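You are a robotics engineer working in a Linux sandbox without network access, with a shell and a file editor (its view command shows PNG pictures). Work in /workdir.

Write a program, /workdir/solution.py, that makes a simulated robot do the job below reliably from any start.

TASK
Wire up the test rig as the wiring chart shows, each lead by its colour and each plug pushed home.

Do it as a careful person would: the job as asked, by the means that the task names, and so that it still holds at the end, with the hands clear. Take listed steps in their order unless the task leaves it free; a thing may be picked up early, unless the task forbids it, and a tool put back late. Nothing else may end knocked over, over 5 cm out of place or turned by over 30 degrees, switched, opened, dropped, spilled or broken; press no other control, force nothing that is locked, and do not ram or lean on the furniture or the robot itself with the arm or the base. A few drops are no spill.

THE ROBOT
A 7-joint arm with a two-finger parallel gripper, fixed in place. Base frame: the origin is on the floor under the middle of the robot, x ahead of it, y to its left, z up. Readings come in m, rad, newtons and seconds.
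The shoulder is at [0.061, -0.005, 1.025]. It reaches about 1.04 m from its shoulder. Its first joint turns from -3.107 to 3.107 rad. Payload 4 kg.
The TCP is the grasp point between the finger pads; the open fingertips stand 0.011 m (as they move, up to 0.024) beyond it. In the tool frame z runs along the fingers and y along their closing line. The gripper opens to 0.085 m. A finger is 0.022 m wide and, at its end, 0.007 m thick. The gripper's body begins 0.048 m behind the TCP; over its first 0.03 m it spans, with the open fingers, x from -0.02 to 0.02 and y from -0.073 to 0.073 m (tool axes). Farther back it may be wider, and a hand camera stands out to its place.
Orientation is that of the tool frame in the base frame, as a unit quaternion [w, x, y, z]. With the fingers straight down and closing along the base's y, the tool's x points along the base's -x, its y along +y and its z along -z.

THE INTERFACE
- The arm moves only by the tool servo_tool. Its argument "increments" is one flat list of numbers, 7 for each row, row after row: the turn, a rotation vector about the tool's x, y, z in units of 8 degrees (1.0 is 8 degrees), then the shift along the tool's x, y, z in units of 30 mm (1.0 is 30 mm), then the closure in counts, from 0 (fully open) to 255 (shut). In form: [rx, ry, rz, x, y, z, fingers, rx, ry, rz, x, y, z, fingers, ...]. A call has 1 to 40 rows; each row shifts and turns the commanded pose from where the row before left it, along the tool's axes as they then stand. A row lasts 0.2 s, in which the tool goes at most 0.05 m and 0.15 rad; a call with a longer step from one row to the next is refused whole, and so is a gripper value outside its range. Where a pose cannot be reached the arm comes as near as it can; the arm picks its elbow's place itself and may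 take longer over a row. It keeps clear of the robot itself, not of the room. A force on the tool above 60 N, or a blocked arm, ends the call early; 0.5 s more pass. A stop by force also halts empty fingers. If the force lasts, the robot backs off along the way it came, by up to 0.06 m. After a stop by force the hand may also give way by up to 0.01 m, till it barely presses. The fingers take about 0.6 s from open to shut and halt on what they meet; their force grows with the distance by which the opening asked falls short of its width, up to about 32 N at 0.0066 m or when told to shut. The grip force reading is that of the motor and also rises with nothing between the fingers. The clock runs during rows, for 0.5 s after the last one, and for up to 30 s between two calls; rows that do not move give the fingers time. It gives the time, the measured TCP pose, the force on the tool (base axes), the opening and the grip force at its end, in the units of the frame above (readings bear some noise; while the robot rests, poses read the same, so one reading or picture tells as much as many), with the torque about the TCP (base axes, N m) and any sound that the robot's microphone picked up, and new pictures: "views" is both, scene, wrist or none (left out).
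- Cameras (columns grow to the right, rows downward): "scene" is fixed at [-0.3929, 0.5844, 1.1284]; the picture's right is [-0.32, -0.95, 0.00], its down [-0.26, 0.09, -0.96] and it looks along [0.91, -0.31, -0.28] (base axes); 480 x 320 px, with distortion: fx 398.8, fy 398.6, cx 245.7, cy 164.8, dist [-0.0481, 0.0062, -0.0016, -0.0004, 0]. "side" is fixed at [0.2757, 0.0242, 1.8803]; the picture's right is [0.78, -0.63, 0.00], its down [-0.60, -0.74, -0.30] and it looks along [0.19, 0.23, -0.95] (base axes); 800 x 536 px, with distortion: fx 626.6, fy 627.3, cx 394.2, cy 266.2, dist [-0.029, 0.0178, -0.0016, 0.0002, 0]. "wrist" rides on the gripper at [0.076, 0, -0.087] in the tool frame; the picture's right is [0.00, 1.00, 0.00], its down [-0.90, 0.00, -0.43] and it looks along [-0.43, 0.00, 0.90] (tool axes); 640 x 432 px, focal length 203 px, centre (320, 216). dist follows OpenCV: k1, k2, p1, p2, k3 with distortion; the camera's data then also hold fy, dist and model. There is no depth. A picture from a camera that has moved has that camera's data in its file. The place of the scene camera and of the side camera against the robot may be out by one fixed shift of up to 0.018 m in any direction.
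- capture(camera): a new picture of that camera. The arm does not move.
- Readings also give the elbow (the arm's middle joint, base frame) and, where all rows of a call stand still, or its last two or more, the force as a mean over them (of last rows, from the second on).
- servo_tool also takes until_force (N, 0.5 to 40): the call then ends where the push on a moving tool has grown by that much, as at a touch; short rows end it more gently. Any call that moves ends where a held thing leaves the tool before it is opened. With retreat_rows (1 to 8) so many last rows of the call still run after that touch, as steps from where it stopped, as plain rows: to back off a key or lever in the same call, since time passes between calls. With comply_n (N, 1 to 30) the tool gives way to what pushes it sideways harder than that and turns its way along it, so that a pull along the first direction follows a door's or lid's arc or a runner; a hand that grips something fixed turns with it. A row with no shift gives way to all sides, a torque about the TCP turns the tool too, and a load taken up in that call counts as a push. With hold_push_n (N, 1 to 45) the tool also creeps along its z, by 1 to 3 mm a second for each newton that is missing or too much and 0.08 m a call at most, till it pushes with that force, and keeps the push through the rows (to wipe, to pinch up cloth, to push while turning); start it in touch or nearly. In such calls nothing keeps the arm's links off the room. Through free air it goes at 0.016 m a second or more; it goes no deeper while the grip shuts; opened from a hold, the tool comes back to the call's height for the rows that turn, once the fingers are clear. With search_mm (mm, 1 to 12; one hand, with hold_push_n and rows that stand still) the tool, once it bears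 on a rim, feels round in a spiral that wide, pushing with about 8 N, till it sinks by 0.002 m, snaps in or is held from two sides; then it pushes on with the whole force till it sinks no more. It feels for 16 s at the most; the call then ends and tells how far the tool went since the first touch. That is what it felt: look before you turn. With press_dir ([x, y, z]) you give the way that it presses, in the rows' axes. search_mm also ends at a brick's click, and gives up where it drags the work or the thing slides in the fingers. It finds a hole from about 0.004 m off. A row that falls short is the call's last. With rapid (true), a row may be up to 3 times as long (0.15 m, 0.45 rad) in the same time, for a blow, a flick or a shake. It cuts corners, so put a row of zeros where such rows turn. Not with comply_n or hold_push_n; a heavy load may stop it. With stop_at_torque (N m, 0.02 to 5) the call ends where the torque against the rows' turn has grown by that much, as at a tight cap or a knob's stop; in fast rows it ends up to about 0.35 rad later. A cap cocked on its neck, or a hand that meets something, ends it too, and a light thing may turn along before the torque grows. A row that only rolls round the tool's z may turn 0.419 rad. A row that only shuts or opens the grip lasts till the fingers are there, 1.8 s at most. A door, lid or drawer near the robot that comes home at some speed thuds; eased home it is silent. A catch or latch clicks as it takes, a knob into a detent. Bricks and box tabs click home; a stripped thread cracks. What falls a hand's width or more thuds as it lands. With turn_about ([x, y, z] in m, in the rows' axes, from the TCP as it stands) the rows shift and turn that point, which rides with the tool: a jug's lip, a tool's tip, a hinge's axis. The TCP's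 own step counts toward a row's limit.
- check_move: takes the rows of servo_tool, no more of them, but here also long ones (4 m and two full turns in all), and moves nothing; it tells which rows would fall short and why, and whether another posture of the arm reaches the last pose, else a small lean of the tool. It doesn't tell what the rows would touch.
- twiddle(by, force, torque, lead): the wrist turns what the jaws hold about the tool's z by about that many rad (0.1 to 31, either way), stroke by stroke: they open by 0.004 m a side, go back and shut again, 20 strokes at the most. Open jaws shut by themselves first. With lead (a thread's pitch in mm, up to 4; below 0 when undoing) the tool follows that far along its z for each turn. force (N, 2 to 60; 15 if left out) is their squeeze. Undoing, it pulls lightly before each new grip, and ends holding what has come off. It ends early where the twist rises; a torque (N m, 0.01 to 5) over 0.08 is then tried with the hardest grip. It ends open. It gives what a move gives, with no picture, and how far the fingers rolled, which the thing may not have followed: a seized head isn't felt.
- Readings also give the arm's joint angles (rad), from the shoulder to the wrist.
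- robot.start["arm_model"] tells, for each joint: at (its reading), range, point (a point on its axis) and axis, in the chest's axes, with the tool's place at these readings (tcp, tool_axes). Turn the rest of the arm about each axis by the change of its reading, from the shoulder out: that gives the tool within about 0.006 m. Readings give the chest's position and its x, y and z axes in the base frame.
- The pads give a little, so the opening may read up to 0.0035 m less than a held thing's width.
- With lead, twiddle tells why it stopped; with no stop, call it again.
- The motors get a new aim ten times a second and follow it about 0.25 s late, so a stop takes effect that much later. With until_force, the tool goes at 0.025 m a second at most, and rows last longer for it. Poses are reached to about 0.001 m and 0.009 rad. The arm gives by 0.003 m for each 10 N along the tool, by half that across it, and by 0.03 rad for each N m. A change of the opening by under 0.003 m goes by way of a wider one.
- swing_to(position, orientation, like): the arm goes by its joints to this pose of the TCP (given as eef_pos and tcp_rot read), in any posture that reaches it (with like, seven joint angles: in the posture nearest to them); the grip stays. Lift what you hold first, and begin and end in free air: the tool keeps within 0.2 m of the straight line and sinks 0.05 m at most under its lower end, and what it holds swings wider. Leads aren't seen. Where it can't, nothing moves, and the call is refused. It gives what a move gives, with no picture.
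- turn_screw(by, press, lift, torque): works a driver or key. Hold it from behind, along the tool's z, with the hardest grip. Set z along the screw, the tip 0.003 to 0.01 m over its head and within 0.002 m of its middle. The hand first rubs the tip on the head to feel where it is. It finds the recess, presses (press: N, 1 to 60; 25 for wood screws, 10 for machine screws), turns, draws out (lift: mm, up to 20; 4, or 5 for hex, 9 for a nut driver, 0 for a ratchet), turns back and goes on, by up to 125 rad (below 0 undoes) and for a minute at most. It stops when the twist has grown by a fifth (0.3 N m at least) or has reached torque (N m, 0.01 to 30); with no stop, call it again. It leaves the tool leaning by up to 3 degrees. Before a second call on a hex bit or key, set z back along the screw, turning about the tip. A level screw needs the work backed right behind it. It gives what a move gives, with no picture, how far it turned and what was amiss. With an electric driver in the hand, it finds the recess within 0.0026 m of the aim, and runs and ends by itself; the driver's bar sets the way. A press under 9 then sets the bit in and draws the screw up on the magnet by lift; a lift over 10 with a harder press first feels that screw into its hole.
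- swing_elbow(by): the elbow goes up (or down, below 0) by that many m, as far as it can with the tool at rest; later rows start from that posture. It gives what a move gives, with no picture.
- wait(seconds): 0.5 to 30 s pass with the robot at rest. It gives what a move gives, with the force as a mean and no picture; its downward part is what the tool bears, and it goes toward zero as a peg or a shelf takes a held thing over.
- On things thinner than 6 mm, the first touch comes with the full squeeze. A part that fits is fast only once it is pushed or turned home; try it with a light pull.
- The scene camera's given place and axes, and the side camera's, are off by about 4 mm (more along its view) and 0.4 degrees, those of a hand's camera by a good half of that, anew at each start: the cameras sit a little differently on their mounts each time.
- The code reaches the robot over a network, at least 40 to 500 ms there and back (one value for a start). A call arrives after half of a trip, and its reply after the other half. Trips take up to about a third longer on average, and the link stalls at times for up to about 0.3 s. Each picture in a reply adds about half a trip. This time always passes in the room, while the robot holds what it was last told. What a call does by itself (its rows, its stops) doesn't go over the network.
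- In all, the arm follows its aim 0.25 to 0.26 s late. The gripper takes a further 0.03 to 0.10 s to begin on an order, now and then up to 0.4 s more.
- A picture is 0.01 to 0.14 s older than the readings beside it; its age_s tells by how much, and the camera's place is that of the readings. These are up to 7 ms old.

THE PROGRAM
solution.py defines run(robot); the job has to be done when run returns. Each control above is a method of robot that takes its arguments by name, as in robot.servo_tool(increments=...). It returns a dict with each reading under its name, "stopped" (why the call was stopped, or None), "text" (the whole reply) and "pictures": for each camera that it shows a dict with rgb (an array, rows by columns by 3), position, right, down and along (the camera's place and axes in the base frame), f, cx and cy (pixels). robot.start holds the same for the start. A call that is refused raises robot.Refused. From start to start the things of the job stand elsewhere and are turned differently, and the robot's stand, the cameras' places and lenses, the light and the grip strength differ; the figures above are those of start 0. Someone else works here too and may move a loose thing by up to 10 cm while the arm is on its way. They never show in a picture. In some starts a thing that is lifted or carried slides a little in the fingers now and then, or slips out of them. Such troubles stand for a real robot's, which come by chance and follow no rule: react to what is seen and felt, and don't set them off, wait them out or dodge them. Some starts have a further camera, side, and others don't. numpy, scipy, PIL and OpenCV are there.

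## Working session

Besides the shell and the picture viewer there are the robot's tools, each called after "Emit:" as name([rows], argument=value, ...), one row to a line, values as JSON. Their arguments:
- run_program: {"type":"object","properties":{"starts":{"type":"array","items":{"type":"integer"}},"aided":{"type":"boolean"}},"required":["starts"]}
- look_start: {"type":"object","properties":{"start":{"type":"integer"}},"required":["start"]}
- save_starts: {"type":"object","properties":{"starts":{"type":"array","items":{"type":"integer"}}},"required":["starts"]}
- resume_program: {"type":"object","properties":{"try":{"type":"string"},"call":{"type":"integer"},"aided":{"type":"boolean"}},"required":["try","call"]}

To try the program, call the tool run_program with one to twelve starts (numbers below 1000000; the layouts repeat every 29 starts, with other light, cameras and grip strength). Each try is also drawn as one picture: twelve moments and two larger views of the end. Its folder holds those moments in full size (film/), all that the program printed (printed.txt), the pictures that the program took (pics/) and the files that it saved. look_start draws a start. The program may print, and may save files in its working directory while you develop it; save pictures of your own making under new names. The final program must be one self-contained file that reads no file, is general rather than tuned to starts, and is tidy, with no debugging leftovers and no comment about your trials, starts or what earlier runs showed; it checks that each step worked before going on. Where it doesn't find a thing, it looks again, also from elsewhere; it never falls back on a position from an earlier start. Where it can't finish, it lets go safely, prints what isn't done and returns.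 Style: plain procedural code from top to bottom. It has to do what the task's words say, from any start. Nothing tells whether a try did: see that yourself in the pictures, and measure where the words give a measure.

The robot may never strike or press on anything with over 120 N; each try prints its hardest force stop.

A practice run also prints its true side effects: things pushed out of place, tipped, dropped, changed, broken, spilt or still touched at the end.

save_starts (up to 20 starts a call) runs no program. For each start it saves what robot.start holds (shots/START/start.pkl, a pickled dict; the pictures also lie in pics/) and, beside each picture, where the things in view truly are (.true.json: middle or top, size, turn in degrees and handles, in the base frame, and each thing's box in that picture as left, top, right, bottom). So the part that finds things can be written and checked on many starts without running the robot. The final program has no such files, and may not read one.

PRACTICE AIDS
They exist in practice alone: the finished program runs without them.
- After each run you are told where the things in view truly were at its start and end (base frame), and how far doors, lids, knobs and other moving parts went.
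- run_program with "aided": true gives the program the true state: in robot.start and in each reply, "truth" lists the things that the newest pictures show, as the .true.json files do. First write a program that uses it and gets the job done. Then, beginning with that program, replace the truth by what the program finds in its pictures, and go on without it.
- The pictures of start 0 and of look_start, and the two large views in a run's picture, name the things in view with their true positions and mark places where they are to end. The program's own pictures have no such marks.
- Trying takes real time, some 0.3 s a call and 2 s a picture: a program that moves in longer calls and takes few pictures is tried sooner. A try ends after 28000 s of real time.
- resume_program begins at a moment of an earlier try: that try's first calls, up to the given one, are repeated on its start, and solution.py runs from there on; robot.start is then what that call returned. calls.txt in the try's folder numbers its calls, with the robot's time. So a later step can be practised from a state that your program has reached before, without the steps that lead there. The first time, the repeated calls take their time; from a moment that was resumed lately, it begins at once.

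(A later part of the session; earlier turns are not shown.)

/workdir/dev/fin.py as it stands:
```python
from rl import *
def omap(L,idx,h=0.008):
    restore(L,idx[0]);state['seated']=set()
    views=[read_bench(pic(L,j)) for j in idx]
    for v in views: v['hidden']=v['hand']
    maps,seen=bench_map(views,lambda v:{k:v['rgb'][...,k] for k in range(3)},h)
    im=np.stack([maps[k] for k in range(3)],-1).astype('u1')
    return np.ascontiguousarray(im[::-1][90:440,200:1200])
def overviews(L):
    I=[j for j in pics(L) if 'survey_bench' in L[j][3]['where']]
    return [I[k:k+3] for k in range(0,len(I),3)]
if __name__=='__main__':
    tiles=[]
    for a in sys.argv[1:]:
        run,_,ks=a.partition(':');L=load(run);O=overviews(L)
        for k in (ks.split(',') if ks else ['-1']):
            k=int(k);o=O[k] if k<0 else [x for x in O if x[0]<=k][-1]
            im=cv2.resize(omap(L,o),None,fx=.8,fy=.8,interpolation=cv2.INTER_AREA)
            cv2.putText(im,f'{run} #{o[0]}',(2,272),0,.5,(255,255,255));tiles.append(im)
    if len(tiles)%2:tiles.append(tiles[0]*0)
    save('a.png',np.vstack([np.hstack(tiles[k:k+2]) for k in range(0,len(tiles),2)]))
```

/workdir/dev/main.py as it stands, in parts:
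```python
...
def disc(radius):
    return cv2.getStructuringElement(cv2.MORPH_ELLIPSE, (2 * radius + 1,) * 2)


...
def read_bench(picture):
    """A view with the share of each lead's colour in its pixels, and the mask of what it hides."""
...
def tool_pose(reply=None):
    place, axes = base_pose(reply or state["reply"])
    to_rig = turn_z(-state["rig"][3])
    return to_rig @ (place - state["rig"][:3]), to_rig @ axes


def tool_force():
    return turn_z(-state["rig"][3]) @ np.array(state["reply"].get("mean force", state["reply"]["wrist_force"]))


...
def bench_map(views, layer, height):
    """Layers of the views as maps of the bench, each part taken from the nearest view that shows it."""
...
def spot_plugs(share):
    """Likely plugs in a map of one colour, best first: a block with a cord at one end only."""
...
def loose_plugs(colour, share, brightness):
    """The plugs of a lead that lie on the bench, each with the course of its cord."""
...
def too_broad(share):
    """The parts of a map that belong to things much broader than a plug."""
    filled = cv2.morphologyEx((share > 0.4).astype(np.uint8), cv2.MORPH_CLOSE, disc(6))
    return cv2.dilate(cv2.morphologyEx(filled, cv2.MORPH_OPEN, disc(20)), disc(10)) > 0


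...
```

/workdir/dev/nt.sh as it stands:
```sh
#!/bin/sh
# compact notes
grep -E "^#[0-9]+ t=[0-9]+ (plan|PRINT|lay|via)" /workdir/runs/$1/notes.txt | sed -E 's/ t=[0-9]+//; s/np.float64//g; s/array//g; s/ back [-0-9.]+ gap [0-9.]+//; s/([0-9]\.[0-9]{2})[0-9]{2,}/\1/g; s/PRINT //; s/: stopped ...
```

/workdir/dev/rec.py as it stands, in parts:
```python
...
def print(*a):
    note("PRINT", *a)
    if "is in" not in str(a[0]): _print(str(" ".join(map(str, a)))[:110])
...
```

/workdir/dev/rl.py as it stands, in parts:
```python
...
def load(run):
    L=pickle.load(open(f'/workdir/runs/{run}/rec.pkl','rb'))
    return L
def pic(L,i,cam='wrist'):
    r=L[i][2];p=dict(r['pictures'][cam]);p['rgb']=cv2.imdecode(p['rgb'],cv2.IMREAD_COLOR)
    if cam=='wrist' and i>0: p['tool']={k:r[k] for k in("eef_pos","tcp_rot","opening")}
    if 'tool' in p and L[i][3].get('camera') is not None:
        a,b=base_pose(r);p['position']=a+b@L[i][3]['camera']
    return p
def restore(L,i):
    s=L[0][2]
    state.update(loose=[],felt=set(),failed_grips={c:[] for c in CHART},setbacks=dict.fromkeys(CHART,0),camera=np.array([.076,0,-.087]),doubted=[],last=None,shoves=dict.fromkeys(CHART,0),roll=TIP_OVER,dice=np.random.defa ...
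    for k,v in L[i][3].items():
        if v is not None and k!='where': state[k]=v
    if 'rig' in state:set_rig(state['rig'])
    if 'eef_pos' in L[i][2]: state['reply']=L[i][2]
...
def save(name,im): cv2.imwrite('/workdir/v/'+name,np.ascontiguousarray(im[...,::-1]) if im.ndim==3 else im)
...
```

Emit:
run_program(starts=[301,302,303,304,306,307,308,309,310,311,312,313])

```text
start 301: the program ran to its end; ended at 1013 s after 347 calls; force stops 0; side effects: none; picture: runs/021_start301/film.png
truly, at the start (base frame, m): red lead middle [0.31, 0.529, 0.743]; red plug middle [0.185, 0.628, 0.747], turned 52.0 degrees; red plug middle [0.434, 0.431, 0.747], turned -128.0 degrees; orange lead middle [0.356, 0.402, 0.743]; orange plug middle [0.244, 0.514, 0.747], turned 45.0 degrees; orange plug middle [0.469, 0.29, 0.747], turned -135.0 degrees; black lead middle [0.213, 0.379, 0.743]; black plug middle [0.13, 0.514, 0.746], turned 32.0 degrees; black plug middle [0.296, 0.244, 0.746], turned -148.0 degrees; yellow lead middle [0.52, 0.131, 0.743]; yellow plug middle [0.406, 0.244, 0.747], turned 45.0 degrees; yellow plug middle [0.634, 0.019, 0.747], turned -135.0 degrees; blue lead middle [0.471, 0.066, 0.743]; blue plug middle [0.346, 0.167, 0.747], turned 51.0 degrees; blue plug middle [0.595, -0.036, 0.747], turned -129.0 degrees; purple lead middle [0.702, 0.11, 0.743]
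truly, at the end (base frame, m): red lead middle [0.283, 0.498, 0.773]; red plug middle [0.321, 0.583, 0.782], turned -45.0 degrees; red plug middle [0.379, 0.525, 0.783], turned -45.0 degrees; orange lead middle [0.407, 0.387, 0.772]; orange plug middle [0.409, 0.495, 0.782], turned -45.0 degrees; orange plug middle [0.524, 0.38, 0.782], turned -45.0 degrees; black lead middle [0.444, 0.342, 0.774]; black plug middle [0.466, 0.438, 0.783], turned -45.0 degrees; black plug middle [0.554, 0.35, 0.783], turned -45.0 degrees; yellow lead middle [0.572, 0.214, 0.771]; yellow plug middle [0.585, 0.322, 0.782], turned -45.0 degrees; yellow plug middle [0.667, 0.24, 0.783], turned -45.0 degrees; blue lead middle [0.614, 0.176, 0.774]; blue plug middle [0.615, 0.292, 0.783], turned -45.0 degrees; blue plug middle [0.719, 0.188, 0.782], turned -45.0 degrees; purple lead middle [0.719, 0.064, 0.772]
All twelve plugs are home.
real 1394 s, cpu 101 s

start 302: the program ran to its end; ended at 950 s after 368 calls; force stops 0; side effects: none; picture: runs/021_start302/film.png
truly, at the start (base frame, m): red lead middle [0.266, 0.494, 0.743]; red plug middle [0.162, 0.615, 0.747], turned 41.0 degrees; red plug middle [0.369, 0.373, 0.747], turned -139.0 degrees; orange lead middle [0.461, 0.392, 0.743]; orange plug middle [0.341, 0.496, 0.747], turned 49.0 degrees; orange plug middle [0.582, 0.289, 0.747], turned -131.0 degrees; black lead middle [0.3, 0.222, 0.743]; black plug middle [0.185, 0.331, 0.746], turned 46.0 degrees; black plug middle [0.415, 0.112, 0.746], turned -134.0 degrees; yellow lead middle [0.623, 0.038, 0.743]; yellow plug middle [0.518, 0.159, 0.747], turned 41.0 degrees; yellow plug middle [0.728, -0.083, 0.747], turned -139.0 degrees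; blue lead middle [0.565, 0.193, 0.743]; blue plug middle [0.427, 0.277, 0.747], turned 62.0 degrees; blue plug middle [0.709, 0.125, 0.747], turned -118.0 degrees; purple lead middle [0.68, 0.13, 0.743]
truly, at the end (base frame, m): red lead middle [0.283, 0.498, 0.773]; red plug middle [0.321, 0.583, 0.782], turned -45.0 degrees; red plug middle [0.379, 0.525, 0.783], turned -45.0 degrees; orange lead middle [0.407, 0.387, 0.774]; orange plug middle [0.409, 0.495, 0.783], turned -45.0 degrees; orange plug middle [0.524, 0.38, 0.783], turned -45.0 degrees; black lead middle [0.444, 0.342, 0.775]; black plug middle [0.466, 0.438, 0.783], turned -45.0 degrees; black plug middle [0.554, 0.35, 0.783], turned -45.0 degrees; yellow lead middle [0.572, 0.215, 0.771]; yellow plug middle [0.585, 0.322, 0.782], turned -45.0 degrees; yellow plug middle [0.667, 0.24, 0.782], turned -45.0 degrees; blue lead middle [0.612, 0.177, 0.774]; blue plug middle [0.615, 0.292, 0.782], turned -45.0 degrees; blue plug middle [0.719, 0.188, 0.783], turned -45.0 degrees; purple lead middle [0.719, 0.064, 0.772]
trouble with the yellow lead: the lead is caught: stopped in row 3: the force on the tool changed by as much a
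All twelve plugs are home.
real 1403 s, cpu 109 s

start 303: the program ran to its end; ended at 986 s after 335 calls; force stops 0; side effects: none; picture: runs/021_start303/film.png
truly, at the start (base frame, m): red lead middle [0.306, 0.001, 0.743]; red plug middle [0.343, 0.156, 0.747], turned -6.0 degrees; red plug middle [0.265, -0.154, 0.747], turned 171.0 degrees; orange lead middle [0.457, 0.073, 0.743]; orange plug middle [0.41, 0.225, 0.747], turned 17.0 degrees; orange plug middle [0.504, -0.079, 0.747], turned -163.0 degrees; black lead middle [0.309, 0.013, 0.744]; black plug middle [0.285, 0.168, 0.746], turned 7.0 degrees; black plug middle [0.326, -0.142, 0.746], turned -179.0 degrees; yellow lead middle [0.41, -0.347, 0.743]; yellow plug middle [0.41, -0.186, 0.747], turned 0.0 degrees; yellow plug middle [0.41, -0.507, 0.747], turned -180.0 degrees; blue lead middle [0.309, -0.391, 0.743]; blue plug middle [0.269, -0.235, 0.747], turned 14.0 degrees; blue plug middle [0.349, -0.546, 0.747], turned -166.0 degrees; purple lead middle [0.456, -0.383, 0.743]
truly, at the end (base frame, m): red lead middle [0.453, 0.152, 0.772]; red plug middle [0.54, 0.185, 0.782], turned -90.0 degrees; red plug middle [0.539, 0.103, 0.783], turned -90.0 degrees; orange lead middle [0.462, -0.013, 0.774]; orange plug middle [0.539, 0.062, 0.783], turned -91.0 degrees; orange plug middle [0.539, -0.102, 0.783], turned -91.0 degrees; black lead middle [0.456, -0.072, 0.775]; black plug middle [0.539, -0.02, 0.783], turned -90.0 degrees; black plug middle [0.539, -0.144, 0.783], turned -90.0 degrees; yellow lead middle [0.456, -0.251, 0.772]; yellow plug middle [0.541, -0.185, 0.783], turned -91.0 degrees; yellow plug middle [0.541, -0.302, 0.782], turned -91.0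 degrees; blue lead middle [0.459, -0.308, 0.774]; blue plug middle [0.541, -0.228, 0.783], turned -90.0 degrees; blue plug middle [0.541, -0.375, 0.782], turned -90.0 degrees; purple lead middle [0.453, -0.462, 0.771]
All twelve plugs are home.
real 1359 s, cpu 87 s

start 304: the program ran to its end; ended at 872 s after 342 calls; force stops 0; side effects: none; picture: runs/021_start304/film.png
truly, at the start (base frame, m): red lead middle [0.254, 0.356, 0.743]; red plug middle [0.147, 0.474, 0.747], turned 42.0 degrees; red plug middle [0.36, 0.238, 0.747], turned -138.0 degrees; orange lead middle [0.283, 0.416, 0.743]; orange plug middle [0.177, 0.534, 0.747], turned 42.0 degrees; orange plug middle [0.39, 0.298, 0.747], turned -138.0 degrees; black lead middle [0.224, 0.284, 0.743]; black plug middle [0.125, 0.408, 0.746], turned 39.0 degrees; black plug middle [0.324, 0.161, 0.746], turned -141.0 degrees; yellow lead middle [0.552, 0.047, 0.743]; yellow plug middle [0.431, 0.153, 0.747], turned 49.0 degrees; yellow plug middle [0.672, -0.058, 0.747], turned -131.0 degrees; blue lead middle [0.513, 0.006, 0.743]; blue plug middle [0.395, 0.113, 0.747], turned 48.0 degrees; blue plug middle [0.632, -0.102, 0.747], turned -132.0 degrees; purple lead middle [0.545, 0.167, 0.743]
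truly, at the end (base frame, m): red lead middle [0.213, 0.498, 0.772]; red plug middle [0.251, 0.583, 0.782], turned -45.0 degrees; red plug middle [0.309, 0.525, 0.783], turned -45.0 degrees; orange lead middle [0.336, 0.387, 0.773]; orange plug middle [0.338, 0.495, 0.783], turned -45.0 degrees; orange plug middle [0.454, 0.38, 0.782], turned -45.0 degrees; black lead middle [0.374, 0.342, 0.775]; black plug middle [0.395, 0.438, 0.782], turned -46.0 degrees; black plug middle [0.483, 0.35, 0.783], turned -45.0 degrees; yellow lead middle [0.501, 0.215, 0.77]; yellow plug middle [0.514, 0.322, 0.782], turned -46.0 degrees; yellow plug middle [0.596, 0.24, 0.782], turned -45.0 degrees; blue lead middle [0.543, 0.176, 0.773]; blue plug middle [0.544, 0.292, 0.782], turned -45.0 degrees; blue plug middle [0.648, 0.188, 0.782], turned -45.0 degrees; purple lead middle [0.647, 0.064, 0.771]
All twelve plugs are home.
real 1295 s, cpu 93 s

start 306: the program ran to its end; ended at 860 s after 351 calls; force stops 0; side effects: none; picture: runs/021_start306/film.png
truly, at the start (base frame, m): red lead middle [0.277, 0.313, 0.743]; red plug middle [0.173, 0.433, 0.747], turned 41.0 degrees; red plug middle [0.38, 0.192, 0.747], turned -139.0 degrees; orange lead middle [0.422, 0.362, 0.743]; orange plug middle [0.304, 0.469, 0.747], turned 48.0 degrees; orange plug middle [0.54, 0.256, 0.747], turned -132.0 degrees; black lead middle [0.254, 0.245, 0.743]; black plug middle [0.165, 0.375, 0.746], turned 34.0 degrees; black plug middle [0.344, 0.114, 0.746], turned -146.0 degrees; yellow lead middle [0.501, 0.138, 0.743]; yellow plug middle [0.41, 0.27, 0.747], turned 35.0 degrees; yellow plug middle [0.592, 0.006, 0.747], turned -145.0 degrees; blue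 lead middle [0.585, -0.034, 0.743]; blue plug middle [0.46, 0.066, 0.747], turned 51.0 degrees; blue plug middle [0.71, -0.135, 0.747], turned -129.0 degrees; purple lead middle [0.668, 0.075, 0.743]
truly, at the end (base frame, m): red lead middle [0.248, 0.463, 0.772]; red plug middle [0.286, 0.548, 0.782], turned -45.0 degrees; red plug middle [0.344, 0.489, 0.783], turned -44.0 degrees; orange lead middle [0.372, 0.351, 0.774]; orange plug middle [0.374, 0.46, 0.783], turned -45.0 degrees; orange plug middle [0.489, 0.345, 0.783], turned -45.0 degrees; black lead middle [0.409, 0.307, 0.776]; black plug middle [0.431, 0.402, 0.783], turned -45.0 degrees; black plug middle [0.519, 0.315, 0.783], turned -45.0 degrees; yellow lead middle [0.537, 0.179, 0.772]; yellow plug middle [0.55, 0.287, 0.782], turned -45.0 degrees; yellow plug middle [0.632, 0.204, 0.783], turned -45.0 degrees; blue lead middle [0.578, 0.141, 0.775]; blue plug middle [0.579, 0.257, 0.783], turned -45.0 degrees; blue plug middle [0.683, 0.153, 0.782], turned -45.0 degrees; purple lead middle [0.684, 0.028, 0.772]
All twelve plugs are home.
real 1277 s, cpu 89 s

start 307: the program ran to its end; ended at 1190 s after 428 calls; force stops 0; side effects: none; picture: runs/021_start307/film.png
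truly, at the start (base frame, m): red lead middle [0.278, 0.492, 0.743]; red plug middle [0.163, 0.602, 0.747], turned 46.0 degrees; red plug middle [0.392, 0.383, 0.747], turned -134.0 degrees; orange lead middle [0.266, 0.446, 0.743]; orange plug middle [0.159, 0.563, 0.747], turned 43.0 degrees; orange plug middle [0.374, 0.329, 0.747], turned -137.0 degrees; black lead middle [0.126, 0.443, 0.743]; black plug middle [0.061, 0.588, 0.746], turned 24.0 degrees; black plug middle [0.19, 0.299, 0.746], turned -156.0 degrees; yellow lead middle [0.459, 0.156, 0.743]; yellow plug middle [0.35, 0.273, 0.747], turned 43.0 degrees; yellow plug middle [0.569, 0.039, 0.747], turned -137.0 degrees; blue lead middle [0.346, 0.123, 0.743]; blue plug middle [0.236, 0.24, 0.747], turned 43.0 degrees; blue plug middle [0.457, 0.007, 0.747], turned -137.0 degrees; purple lead middle [0.535, 0.163, 0.743]
truly, at the end (base frame, m): red lead middle [0.178, 0.533, 0.772]; red plug middle [0.215, 0.618, 0.783], turned -45.0 degrees; red plug middle [0.273, 0.56, 0.783], turned -45.0 degrees; orange lead middle [0.302, 0.423, 0.77]; orange plug middle [0.303, 0.531, 0.782], turned -45.0 degrees; orange plug middle [0.418, 0.415, 0.782], turned -45.0 degrees; black lead middle [0.339, 0.379, 0.768]; black plug middle [0.36, 0.473, 0.782], turned -46.0 degrees; black plug middle [0.448, 0.386, 0.782], turned -45.0 degrees; yellow lead middle [0.466, 0.249, 0.771]; yellow plug middle [0.479, 0.357, 0.782], turned -45.0 degrees; yellow plug middle [0.561, 0.275, 0.783], turned -45.0 degrees; blue lead middle [0.508, 0.212, 0.774]; blue plug middle [0.509, 0.328, 0.782], turned -45.0 degrees; blue plug middle [0.613, 0.224, 0.783], turned -45.0 degrees; purple lead middle [0.613, 0.099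, 0.771]
All twelve plugs are home.
real 1728 s, cpu 140 s

start 308: the program ran to its end; ended at 955 s after 322 calls; force stops 0; side effects: none; picture: runs/021_start308/film.png
truly, at the start (base frame, m): red lead middle [0.385, 0.238, 0.743]; red plug middle [0.367, 0.396, 0.747], turned 7.0 degrees; red plug middle [0.403, 0.08, 0.747], turned -173.0 degrees; orange lead middle [0.462, 0.227, 0.743]; orange plug middle [0.429, 0.383, 0.747], turned 12.0 degrees; orange plug middle [0.496, 0.072, 0.747], turned -168.0 degrees; black lead middle [0.328, 0.099, 0.743]; black plug middle [0.336, 0.258, 0.746], turned -3.0 degrees; black plug middle [0.32, -0.059, 0.746], turned 177.0 degrees; yellow lead middle [0.418, -0.165, 0.743]; yellow plug middle [0.467, -0.012, 0.747], turned -18.0 degrees; yellow plug middle [0.37, -0.318, 0.747], turned 162.0 degrees; blue lead middle [0.28, -0.156, 0.743]; blue plug middle [0.276, 0.005, 0.747], turned 1.0 degrees; blue plug middle [0.283, -0.316, 0.747], turned -179.0 degrees; purple lead middle [0.425, -0.3, 0.743]
truly, at the end (base frame, m): red lead middle [0.453, 0.252, 0.773]; red plug middle [0.539, 0.285, 0.783], turned -90.0 degrees; red plug middle [0.539, 0.203, 0.783], turned -89.0 degrees; orange lead middle [0.461, 0.086, 0.775]; orange plug middle [0.539, 0.161, 0.783], turned -90.0 degrees; orange plug middle [0.54, -0.002, 0.783], turned -90.0 degrees; black lead middle [0.456, 0.028, 0.775]; black plug middle [0.539, 0.081, 0.783], turned -90.0 degrees; black plug middle [0.539, -0.044, 0.783], turned -90.0 degrees; yellow lead middle [0.457, -0.153, 0.769]; yellow plug middle [0.541, -0.086, 0.782], turned -90.0 degrees; yellow plug middle [0.541, -0.202, 0.782], turned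 -90.0 degrees; blue lead middle [0.459, -0.209, 0.774]; blue plug middle [0.541, -0.128, 0.782], turned -90.0 degrees; blue plug middle [0.541, -0.275, 0.783], turned -90.0 degrees; purple lead middle [0.453, -0.363, 0.772]
All twelve plugs are home.
real 1308 s, cpu 83 s

start 309: the program ran to its end; ended at 932 s after 367 calls; force stops 0; side effects: none; picture: runs/021_start309/film.png
truly, at the start (base frame, m): red lead middle [0.416, -0.008, 0.743]; red plug middle [0.498, 0.126, 0.747], turned -36.0 degrees; red plug middle [0.374, -0.159, 0.747], turned 178.0 degrees; orange lead middle [0.461, -0.004, 0.744]; orange plug middle [0.426, 0.149, 0.747], turned 9.0 degrees; orange plug middle [0.489, -0.158, 0.747], turned -175.0 degrees; black lead middle [0.306, 0.016, 0.743]; black plug middle [0.321, 0.173, 0.746], turned -6.0 degrees; black plug middle [0.29, -0.142, 0.746], turned 174.0 degrees; yellow lead middle [0.402, -0.51, 0.743]; yellow plug middle [0.398, -0.35, 0.747], turned 2.0 degrees; yellow plug middle [0.407, -0.671, 0.747], turned -179.0 degrees; blue lead middle [0.353, -0.496, 0.743]; blue plug middle [0.341, -0.336, 0.747], turned 4.0 degrees; blue plug middle [0.365, -0.656, 0.747], turned -176.0 degrees; purple lead middle [0.465, -0.406, 0.743]
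truly, at the end (base frame, m): red lead middle [0.453, 0.052, 0.773]; red plug middle [0.54, 0.085, 0.782], turned -90.0 degrees; red plug middle [0.539, 0.003, 0.783], turned -90.0 degrees; orange lead middle [0.462, -0.113, 0.775]; orange plug middle [0.539, -0.039, 0.783], turned -91.0 degrees; orange plug middle [0.539, -0.202, 0.783], turned -90.0 degrees; black lead middle [0.456, -0.172, 0.775]; black plug middle [0.539, -0.12, 0.783], turned -90.0 degrees; black plug middle [0.539, -0.244, 0.783], turned -90.0 degrees; yellow lead middle [0.456, -0.352, 0.772]; yellow plug middle [0.541, -0.286, 0.783], turned -91.0 degrees; yellow plug middle [0.541, -0.402, 0.782], turned -90.0 degrees; blue lead middle [0.459, -0.409, 0.775]; blue plug middle [0.541, -0.328, 0.783], turned -90.0 degrees; blue plug middle [0.541, -0.475, 0.782], turned -90.0 degrees; purple lead middle [0.453, -0.563, 0.771]
All twelve plugs are home.
real 1359 s, cpu 95 s

start 310: the program ran to its end; ended at 952 s after 358 calls; force stops 0; side effects: none; picture: runs/021_start310/film.png
truly, at the start (base frame, m): red lead middle [0.468, 0.367, 0.743]; red plug middle [0.365, 0.488, 0.747], turned 40.0 degrees; red plug middle [0.571, 0.246, 0.747], turned -140.0 degrees; orange lead middle [0.392, 0.354, 0.743]; orange plug middle [0.29, 0.476, 0.747], turned 40.0 degrees; orange plug middle [0.495, 0.233, 0.747], turned -140.0 degrees; black lead middle [0.298, 0.416, 0.743]; black plug middle [0.235, 0.561, 0.746], turned 23.0 degrees; black plug middle [0.36, 0.27, 0.746], turned -157.0 degrees; yellow lead middle [0.541, 0.054, 0.743]; yellow plug middle [0.462, 0.194, 0.747], turned 30.0 degrees; yellow plug middle [0.62, -0.085, 0.747], turned -150.0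 degrees; blue lead middle [0.659, 0.028, 0.743]; blue plug middle [0.556, 0.151, 0.747], turned 40.0 degrees; blue plug middle [0.761, -0.096, 0.747], turned -140.0 degrees; purple lead middle [0.627, 0.178, 0.743]
truly, at the end (base frame, m): red lead middle [0.319, 0.463, 0.772]; red plug middle [0.357, 0.548, 0.782], turned -46.0 degrees; red plug middle [0.415, 0.49, 0.783], turned -45.0 degrees; orange lead middle [0.442, 0.353, 0.773]; orange plug middle [0.444, 0.46, 0.782], turned -46.0 degrees; orange plug middle [0.56, 0.345, 0.783], turned -46.0 degrees; black lead middle [0.48, 0.307, 0.772]; black plug middle [0.502, 0.403, 0.782], turned -45.0 degrees; black plug middle [0.589, 0.315, 0.782], turned -45.0 degrees; yellow lead middle [0.607, 0.179, 0.773]; yellow plug middle [0.62, 0.287, 0.782], turned -45.0 degrees; yellow plug middle [0.703, 0.204, 0.782], turned -45.0 degrees; blue lead middle [0.649, 0.141, 0.772]; blue plug middle [0.65, 0.257, 0.782], turned -45.0 degrees; blue plug middle [0.754, 0.153, 0.783], turned -45.0 degrees; purple lead middle [0.754, 0.029, 0.77]
All twelve plugs are home.
real 1368 s, cpu 96 s

start 311: the program ran to its end; ended at 929 s after 363 calls; force stops 0; side effects: none; picture: runs/021_start311/film.png
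truly, at the start (base frame, m): red lead middle [0.212, 0.5, 0.743]; red plug middle [0.072, 0.576, 0.747], turned 61.0 degrees; red plug middle [0.351, 0.424, 0.747], turned -119.0 degrees; orange lead middle [0.357, 0.445, 0.743]; orange plug middle [0.242, 0.553, 0.747], turned 47.0 degrees; orange plug middle [0.473, 0.336, 0.747], turned -133.0 degrees; black lead middle [0.205, 0.321, 0.743]; black plug middle [0.118, 0.453, 0.746], turned 33.0 degrees; black plug middle [0.291, 0.188, 0.746], turned -147.0 degrees; yellow lead middle [0.488, 0.14, 0.743]; yellow plug middle [0.399, 0.273, 0.747], turned 35.0 degrees; yellow plug middle [0.58, 0.01, 0.747], turned -142.0 degrees; blue lead middle [0.467, 0.149, 0.744]; blue plug middle [0.346, 0.254, 0.747], turned 48.0 degrees; blue plug middle [0.594, 0.05, 0.747], turned -127.0 degrees; purple lead middle [0.579, 0.172, 0.743]
truly, at the end (base frame, m): red lead middle [0.212, 0.499, 0.773]; red plug middle [0.251, 0.583, 0.783], turned -45.0 degrees; red plug middle [0.309, 0.525, 0.783], turned -45.0 degrees; orange lead middle [0.336, 0.387, 0.775]; orange plug middle [0.338, 0.495, 0.783], turned -45.0 degrees; orange plug middle [0.453, 0.38, 0.783], turned -45.0 degrees; black lead middle [0.373, 0.343, 0.776]; black plug middle [0.395, 0.438, 0.783], turned -46.0 degrees; black plug middle [0.483, 0.35, 0.783], turned -45.0 degrees; yellow lead middle [0.502, 0.214, 0.771]; yellow plug middle [0.514, 0.322, 0.782], turned -45.0 degrees; yellow plug middle [0.596, 0.24, 0.782], turned -45.0 degrees; blue lead middle [0.543, 0.176, 0.775]; blue plug middle [0.544, 0.292, 0.782], turned -45.0 degrees; blue plug middle [0.648, 0.188, 0.783], turned -45.0 degrees; purple lead middle [0.648, 0.064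, 0.771]
All twelve plugs are home.
real 1388 s, cpu 101 s

start 312: the program ran to its end; ended at 978 s after 367 calls; force stops 0; side effects: none; picture: runs/021_start312/film.png
truly, at the start (base frame, m): red lead middle [0.482, 0.289, 0.743]; red plug middle [0.378, 0.409, 0.747], turned 41.0 degrees; red plug middle [0.584, 0.167, 0.747], turned -140.0 degrees; orange lead middle [0.339, 0.358, 0.743]; orange plug middle [0.2, 0.436, 0.747], turned 61.0 degrees; orange plug middle [0.477, 0.28, 0.747], turned -121.0 degrees; black lead middle [0.25, 0.275, 0.743]; black plug middle [0.139, 0.388, 0.746], turned 45.0 degrees; black plug middle [0.362, 0.162, 0.746], turned -135.0 degrees; yellow lead middle [0.473, -0.029, 0.743]; yellow plug middle [0.358, 0.083, 0.747], turned 46.0 degrees; yellow plug middle [0.587, -0.141, 0.747], turned -134.0 degrees; blue lead middle [0.637, 0.073, 0.743]; blue plug middle [0.507, 0.166, 0.747], turned 54.0 degrees; blue plug middle [0.768, -0.02, 0.747], turned -126.0 degrees; purple lead middle [0.607, 0.017, 0.743]
truly, at the end (base frame, m): red lead middle [0.319, 0.392, 0.772]; red plug middle [0.357, 0.477, 0.783], turned -45.0 degrees; red plug middle [0.415, 0.419, 0.783], turned -45.0 degrees; orange lead middle [0.442, 0.281, 0.775]; orange plug middle [0.444, 0.389, 0.783], turned -45.0 degrees; orange plug middle [0.56, 0.274, 0.783], turned -45.0 degrees; black lead middle [0.48, 0.236, 0.775]; black plug middle [0.501, 0.332, 0.783], turned -45.0 degrees; black plug middle [0.589, 0.244, 0.782], turned -45.0 degrees; yellow lead middle [0.607, 0.108, 0.774]; yellow plug middle [0.62, 0.216, 0.783], turned -45.0 degrees; yellow plug middle [0.702, 0.134, 0.782], turned -45.0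 degrees; blue lead middle [0.649, 0.07, 0.772]; blue plug middle [0.65, 0.186, 0.783], turned -45.0 degrees; blue plug middle [0.754, 0.082, 0.782], turned -45.0 degrees; purple lead middle [0.755, -0.043, 0.772]
All twelve plugs are home.
real 1392 s, cpu 102 s

start 313: the program ran to its end; ended at 1002 s after 366 calls; force stops 0; side effects: none; picture: runs/021_start313/film.png
truly, at the start (base frame, m): red lead middle [0.408, 0.356, 0.744]; red plug middle [0.3, 0.473, 0.747], turned 44.0 degrees; red plug middle [0.513, 0.237, 0.747], turned -137.0 degrees; orange lead middle [0.341, 0.414, 0.743]; orange plug middle [0.213, 0.505, 0.747], turned 52.0 degrees; orange plug middle [0.473, 0.326, 0.747], turned -125.0 degrees; black lead middle [0.269, 0.261, 0.743]; black plug middle [0.163, 0.378, 0.746], turned 42.0 degrees; black plug middle [0.376, 0.143, 0.746], turned -138.0 degrees; yellow lead middle [0.518, 0.085, 0.744]; yellow plug middle [0.387, 0.178, 0.747], turned 57.0 degrees; yellow plug middle [0.636, -0.023, 0.747], turned -139.0 degrees; blue lead middle [0.496, 0.096, 0.743]; blue plug middle [0.415, 0.231, 0.747], turned 36.0 degrees; blue plug middle [0.584, -0.035, 0.747], turned -139.0 degrees; purple lead middle [0.676, 0.017, 0.743]
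truly, at the end (base frame, m): red lead middle [0.284, 0.427, 0.773]; red plug middle [0.321, 0.512, 0.782], turned -45.0 degrees; red plug middle [0.379, 0.454, 0.783], turned -45.0 degrees; orange lead middle [0.407, 0.316, 0.775]; orange plug middle [0.409, 0.424, 0.783], turned -45.0 degrees; orange plug middle [0.524, 0.309, 0.782], turned -44.0 degrees; black lead middle [0.444, 0.271, 0.776]; black plug middle [0.466, 0.367, 0.783], turned -45.0 degrees; black plug middle [0.554, 0.28, 0.783], turned -45.0 degrees; yellow lead middle [0.572, 0.144, 0.774]; yellow plug middle [0.585, 0.251, 0.783], turned -46.0 degrees; yellow plug middle [0.667, 0.169, 0.782], turned -45.0 degrees; blue lead middle [0.614, 0.106, 0.772]; blue plug middle [0.615, 0.222, 0.783], turned -45.0 degrees; blue plug middle [0.719, 0.117, 0.782], turned -45.0 degrees; purple lead middle [0.719, -0.007, 0.772]
All twelve plugs are home.
real 1420 s, cpu 103 s
```

```bash
cd /workdir; grep -B8 -A3 "is caught" runs/021_start302/notes.txt | cut -c1-200; echo; sh dev/nt.sh 021_start307
```

```text
#197 t=494 home 0.1515 [-0.141 -0.141 -0.1  ]
#197 t=494 PRINT the purple plug is in SHOULDER OUT
#203 t=508 leads black:2; yellow:2; blue:2;
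#203 t=508 plugging yellow 11.3442
#205 t=518 measure yellow [ 0.104 -0.176  0.007] 0.0035 free [-0.034 -0.088  1.036 -5.301  3.704 -0.221] 0.0028 raised False
#205 t=518 plan yellow 6 [ 0.104 -0.176  0.007] yaw 86 tow 0.0 tilt 24 back 0.0 gap 7.0 lift 1.5 cost 0.0 SHOVE for yellow
#209 t=526 grip yellow opening 0.016 off [-0.386  0.062  0.059] force [0.269 0.184 0.13 ]
#209 t=526 lay at (array([-0.04 , -0.19 ,  0.007]), np.float64(0.062196917096046356), 0.0) cost 4.832 3
#212 t=539 PRINT trouble with the yellow lead: the lead is caught: stopped in row 3: the force on the tool changed by as much as was asked; the commanded pose now lies on the row's line, as far along 
#223 t=563 seat 0 True [0.093 0.319 1.218] 0.0004 0.0
#223 t=563 seat 1 True [0.273 0.032 2.265] 0.0005 0.0055
#223 t=563 seat 2 True [0.062 0.592 1.559] 0.0002 0.0028

#19 plan purple 11 [ 0.371 -0.112 0.007] yaw -90 tow 0.0 tilt 24 lift 1.5 cost 0.0 DIRECT
#47 plan purple 10 [ 0.102 -0.124 0.007] yaw 82 tow 0.0 tilt 24 lift 1.5 cost 0.0 DIRECT
#74 plan yellow 8 [ 0.322 -0.175 0.007] yaw -92 tow 0.0 tilt 24 lift 1.5 cost 2.955 SHOVE for yellow
#78 lay at (([ 0.34 , -0.22 , 0.007]), (-0.12), 0.0) cost 2.67 3
#90 plan yellow 6 [ 0.025 -0.168 0.007] yaw 79 tow 0.0 tilt 24 lift 1.5 cost 0.0 DIRECT
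#119 plan yellow 8 [ 0.254 -0.207 0.007] yaw -111 tow 0.0 tilt 24 lift 1.5 cost 1.88 DIRECT
#144 plan blue 7 [-0.052 -0.269 0.007] yaw 88 tow 0.0 tilt 24 lift 1.5 cost 2.39 DIRECT
#169 plan blue 9 [ 0.25 -0.264 0.007] yaw -130 tow 0.0 tilt 24 lift 5.5 cost 2.98 DIRECT
#200 plan orange 4 [-0.019 -0.107 0.007] yaw -92 tow 0.0 tilt 24 lift 1.5 cost 0.0 SHOVE for red
#204 lay at (([ 0.1 , -0.25 , 0.007]), (-0.31), 0.0) cost 4.36 2
#220 plan red 0 [-0.362 -0.064 0.007] yaw 91 tow 0.0 tilt 24 swivel -10 lift 1.5 cost 1.63 DIRECT
#245 plan red 1 [-0.097 -0.08 0.007] yaw -67 tow 0.0 tilt 24 lift 1.5 cost 0.0 DIRECT
#272 plan black 3 [-0.424 -0.146 0.006] yaw 69 tow 0.0 tilt 24 lift 1.5 cost 0.0 DIRECT
#305 plan orange 2 [-0.195 -0.13 0.007] yaw 69 tow 0.0 tilt 24 lift 5.5 cost 3.014 DIRECT
#335 plan orange 4 [-0.008 -0.219 0.007] yaw -113 tow 0.0 tilt 24 swivel 10 lift 1.5 cost 3.47 DIRECT
#380 plan black 5 [-0.112 -0.277 0.002] yaw -172 tow 0.037 flip 180 lift 1.5 cost 13.19 STAGE
#385 lay at (([ 0. , -0.175, 0.002]), 0.0, 0.0) cost 1.91 1
#397 plan black 5 [ 0.035 -0.25 0.006] yaw -129 tow 0.0 tilt 24 lift 1.5 cost 0.23 DIRECT
#428 All twelve plugs are home.
```

```bash
cd /workdir/dev; python3 - <<'EOF'
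from rl import *
L=load('021_start302')
for i in range(209,217):
    restore(L,i);r=L[i][2];print(i,L[i][3]['where'][-3:],tool_pose()[0],tool_force(),r['opening'],len(L[i][1].get('increments',[]))//7,str(r['stopped'])[:30])
EOF
grep -E " (leads|plan) " ../runs/021_start307/notes.txt | sed -n 21,32p | cut -c1-150; python3 fin.py 021_start302:203,230 021_start307:270,303,333,378,395,-1
```

```text
209 ['take_hold', 'set_grip', 'servo'] [ 0.113 -0.176  0.028] [0.269 0.184 0.13 ] 0.016 4 None
210 ['carry', 'move', 'servo'] [ 0.114 -0.176  0.089] [ 0.212 -1.061  0.2  ] 0.016 4 None
211 ['carry', 'move', 'servo'] [-0.019 -0.19   0.091] [-0.141 -0.283 -0.9  ] 0.016 7 None
212 ['carry', 'move', 'servo'] [-0.03  -0.191  0.041] [ 0.212 -0.636  1.7  ] 0.016 3 stopped in row 3: the force on
213 ['let_go', 'move', 'servo'] [-0.03  -0.191  0.041] [-0.481  0.17   0.81 ] 0.016 1 None
214 ['let_go', 'move', 'servo'] [-0.03  -0.191  0.041] [ 0.707 -0.848  1.8  ] 0.016 4 stopped in row 2: the force on
215 ['let_go', 'set_grip', 'servo'] [-0.03  -0.191  0.041] [-0.057  0.113  0.43 ] 0.0259 3 None
216 ['let_go', 'move', 'servo'] [-0.031 -0.19   0.169] [ 0.424  0.    -0.3  ] 0.0259 7 None
#270 t=749 leads orange:2; black:1;
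#272 t=759 plan black 3 [-0.424 -0.146  0.006] yaw 69 tow 0.0 tilt 24 back 0.0 gap 7.0 lift 1.5 cost 0.0 DIRECT
#303 t=855 leads orange:2; black:0;
#305 t=866 plan orange 2 [-0.195 -0.13   0.007] yaw 69 tow 0.0 tilt 24 back 0.0 gap 7.0 lift 5.5 cost 3.014 DIRECT
#333 t=932 leads orange:1; black:0;
#335 t=942 plan orange 4 [-0.008 -0.219  0.007] yaw -113 tow 0.0 tilt 24 swivel 10 back 4.0 gap 7.0 lift 1.5 cost 3.4705 DIRECT
#362 t=1008 leads black:0;
#379 t=1057 leads black:0;
#380 t=1063 plan black 5 [-0.112 -0.277  0.002] yaw -172 tow 0.037 flip 180 back 0.0 gap 7.0 lift 1.5 cost 13.1943 STAGE
#395 t=1101 leads black:1;
#397 t=1111 plan black 5 [ 0.035 -0.25   0.006] yaw -129 tow 0.0 tilt 24 back 0.0 gap 7.0 lift 1.5 cost 0.2329 DIRECT
```

View /workdir/v/a.png

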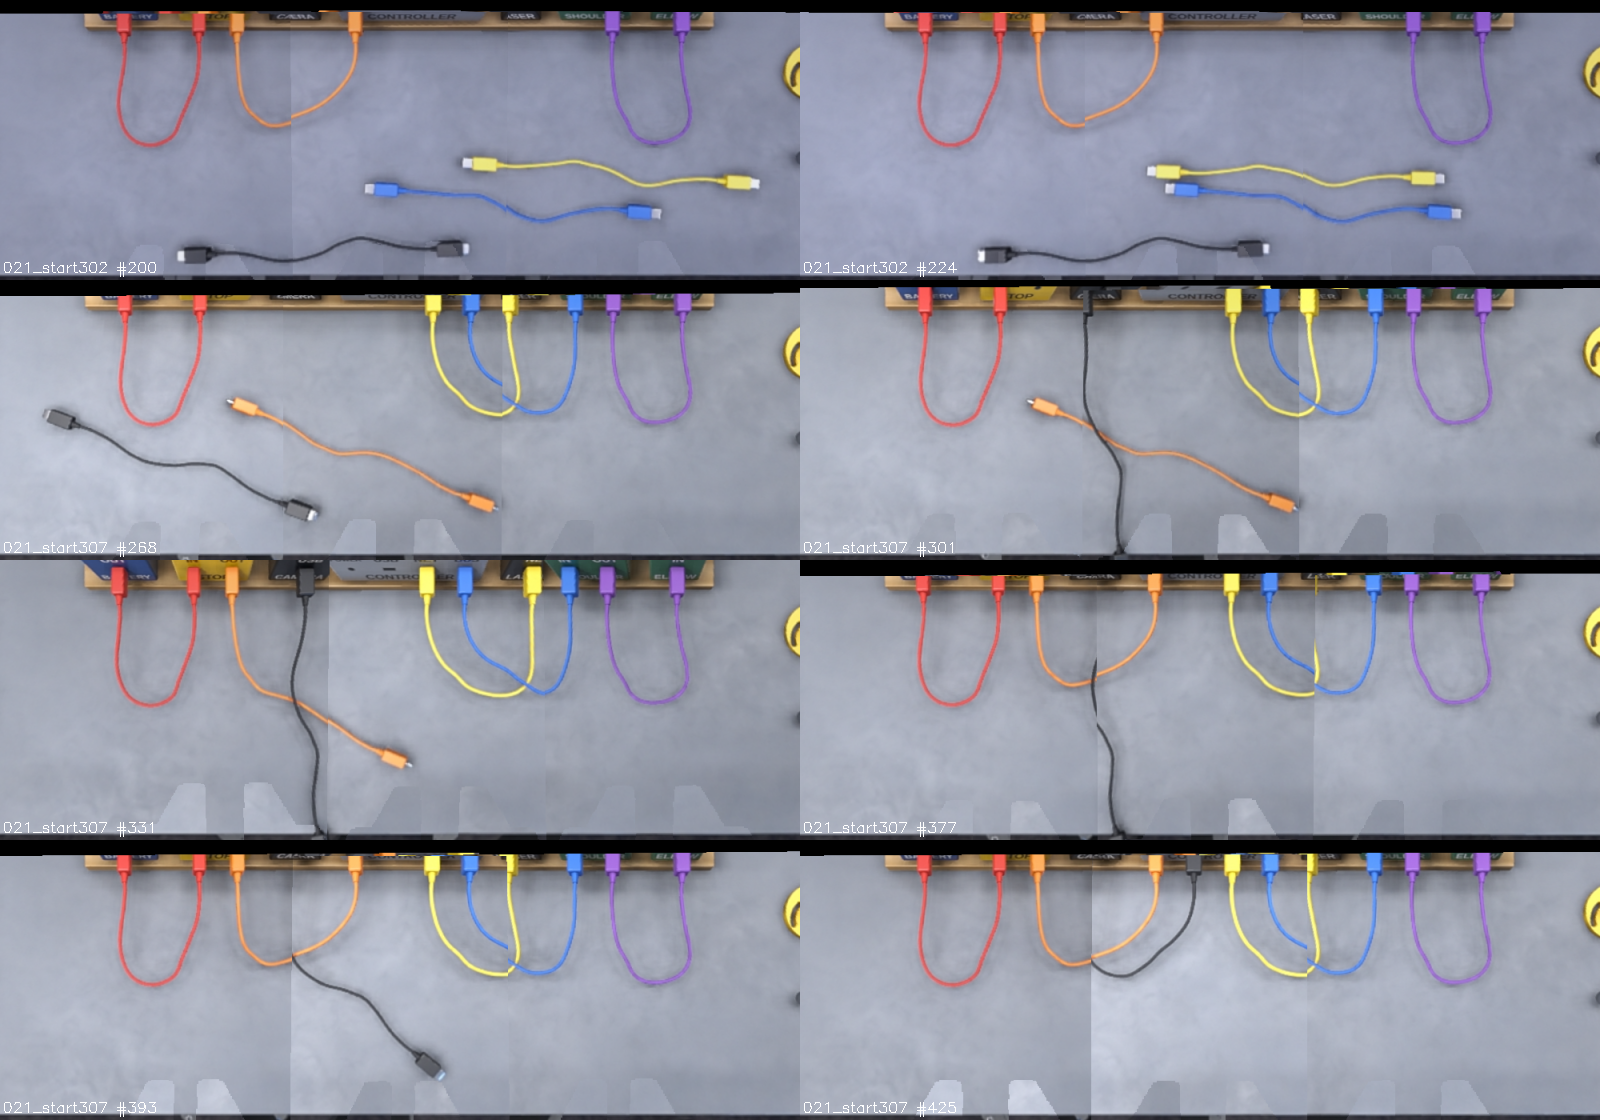

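```bash
cd /workdir/dev; grep -E "missing|leads" ../runs/021_start307/notes.txt | cut -c1-120; grep -c missing ../runs/0{19,21}_*/notes.txt | grep -v ":0"; cat > m1.py <<'EOF'
from fin import *
T=[]
for a in sys.argv[1:]:
    run,_,ks=a.partition(':');L=load(run);O=overviews(L)
    for k in ks.split(','):
        o=[x for x in O if x[0]<=int(k)][-1]
        im=omap(L,o);restore(L,o[-1]);views=[read_bench(pic(L,j)) for j in o]
        maps,shown=bench_map(views,lambda v:{'b':v['share']['black'],'value':v['value']},.008)
        share=maps['b']*~too_broad(maps['b']);br=maps['value']+~shown
        layers = [share * np.clip((level - br) / 0.12, 0, 1) for level in (1.0, 0.7, 0.58)]
        layers = [np.maximum(layer, 0.8 * cv2.morphologyEx(layer, cv2.MORPH_CLOSE, disc(6))) for layer in layers]
        print(run,o)
        for l in layers: print([(p['place'][:2].round(3).tolist(),round(float(p['score']),2)) for p in spot_plugs(l)[:8]])
        print('  ->',[(p['place'][:2].round(3).tolist(),round(float(p['merit']),2)) for p in loose_plugs('black',share,br)])
        f=lambda m:np.dstack([np.clip(m[::-1][90:440,200:700]*255,0,255).astype('u1')]*3)
        T.append(np.hstack([im[:,:500],f(maps['b']),f(layers[1]),f(maps['value']*.8)]))
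save('a.png',np.vstack(T))
EOF
python3 m1.py 021_start307:262,265,268,197
```

```text
#17 t=56 leads red:2 !orange; orange:2 !red; black:2 !red !orange; yellow:2 !purple; blue:2 !yellow !purple; purple:2;
#42 t=118 missing 1
#45 t=126 leads red:2 !orange; orange:2 !red; black:2 !red !orange; yellow:2; blue:2 !yellow; purple:1;
#66 t=182 missing 1
#69 t=191 missing 1
#72 t=199 leads red:2 !orange; orange:2 !red; black:2 !red !orange; yellow:2; blue:2 !yellow;
#88 t=244 leads red:2 !orange; orange:2 !red; black:2 !red !orange; yellow:2; blue:2;
#111 t=303 missing 1
#114 t=311 missing 1
#117 t=320 leads red:2 !orange; orange:2 !red; black:2 !red !orange; yellow:1; blue:2;
#139 t=382 missing 1
#142 t=390 leads red:2 !orange; orange:2 !red; black:2 !red !orange; blue:2;
#163 t=451 missing 1
#167 t=462 leads red:2 !orange; orange:2 !red; black:2 !red !orange; blue:1;
#192 t=532 missing 1
#195 t=540 missing 1
#198 t=548 leads red:2 !orange; orange:2 !red; black:2 !red !orange;
#215 t=601 missing 1
#218 t=609 leads red:2; orange:2 !red; black:2 !red;
#240 t=668 missing 1
#243 t=676 leads red:1; orange:2; black:2;
#264 t=732 missing 1
#267 t=741 missing 1
#270 t=749 missing 1
#270 t=749 leads orange:2; black:1;
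#297 t=838 missing 1
#300 t=846 missing 1
#303 t=855 missing 1
#303 t=855 leads orange:2; black:0;
#327 t=916 missing 1
#330 t=924 missing 1
#333 t=932 missing 1
#333 t=932 leads orange:1; black:0;
#356 t=992 missing 1
#359 t=1000 missing 1
#362 t=1008 missing 1
#362 t=1008 leads black:0;
#373 t=1040 missing 1
#376 t=1048 missing 1
#379 t=1057 missing 1
#379 t=1057 leads black:0;
#395 t=1101 leads black:1;
../runs/019_start291/notes.txt:3
../runs/019_start296/notes.txt:1
../runs/019_start298/notes.txt:1
../runs/021_start307/notes.txt:26
021_start307 [262, 263, 264]
[([-0.426, -0.144], 1.42), ([0.239, -0.026], 1.13), ([-0.136, -0.255], 1.07), ([0.042, -0.025], 1.03), ([0.564, -0.178], 1.02), ([0.503, -0.169], 1.0), ([0.067, -0.026], 0.94), ([-0.53, -0.04], 0.92)]
[([-0.424, -0.145], 1.3), ([-0.142, -0.253], 1.07), ([-0.528, -0.035], 0.86)]
[([-0.145, -0.252], 0.95), ([-0.414, -0.146], 0.73)]
  -> [([-0.426, -0.144], 2.27)]
021_start307 [265, 266, 267]
[([-0.424, -0.143], 1.41), ([0.241, -0.025], 1.24), ([-0.135, -0.254], 1.13), ([0.562, -0.176], 1.02), ([0.503, -0.17], 0.94), ([0.264, -0.026], 0.91), ([-0.526, -0.026], 0.89), ([0.625, -0.185], 0.86)]
[([-0.421, -0.145], 1.21), ([-0.145, -0.252], 1.09), ([-0.526, -0.029], 0.79)]
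[([-0.145, -0.252], 0.99), ([-0.415, -0.145], 0.76)]
  -> [([-0.424, -0.143], 2.25)]
021_start307 [268, 269, 270]
[([-0.426, -0.142], 1.41), ([0.241, -0.026], 1.13), ([-0.135, -0.255], 1.06), ([0.041, -0.024], 1.04), ([0.503, -0.169], 1.0), ([0.066, -0.026], 0.96), ([0.563, -0.179], 0.96), ([-0.529, -0.036], 0.92)]
[([-0.422, -0.145], 1.25), ([-0.147, -0.252], 0.88), ([-0.53, -0.036], 0.85)]
[([-0.414, -0.146], 0.71)]
  -> [([-0.426, -0.142], 2.26)]
021_start307 [196, 197, 198]
[([-0.424, -0.142], 1.41), ([-0.123, -0.258], 1.27), ([0.237, -0.025], 1.19), ([0.563, -0.177], 0.97), ([0.264, -0.025], 0.94), ([-0.529, -0.038], 0.9), ([0.625, -0.184], 0.89), ([0.503, -0.17], 0.88)]
[([-0.127, -0.259], 1.44), ([-0.423, -0.144], 1.35), ([-0.532, -0.047], 0.85)]
[([-0.129, -0.256], 1.29), ([-0.416, -0.145], 0.77)]
  -> [([-0.127, -0.259], 2.29), ([-0.424, -0.142], 2.26)]
```

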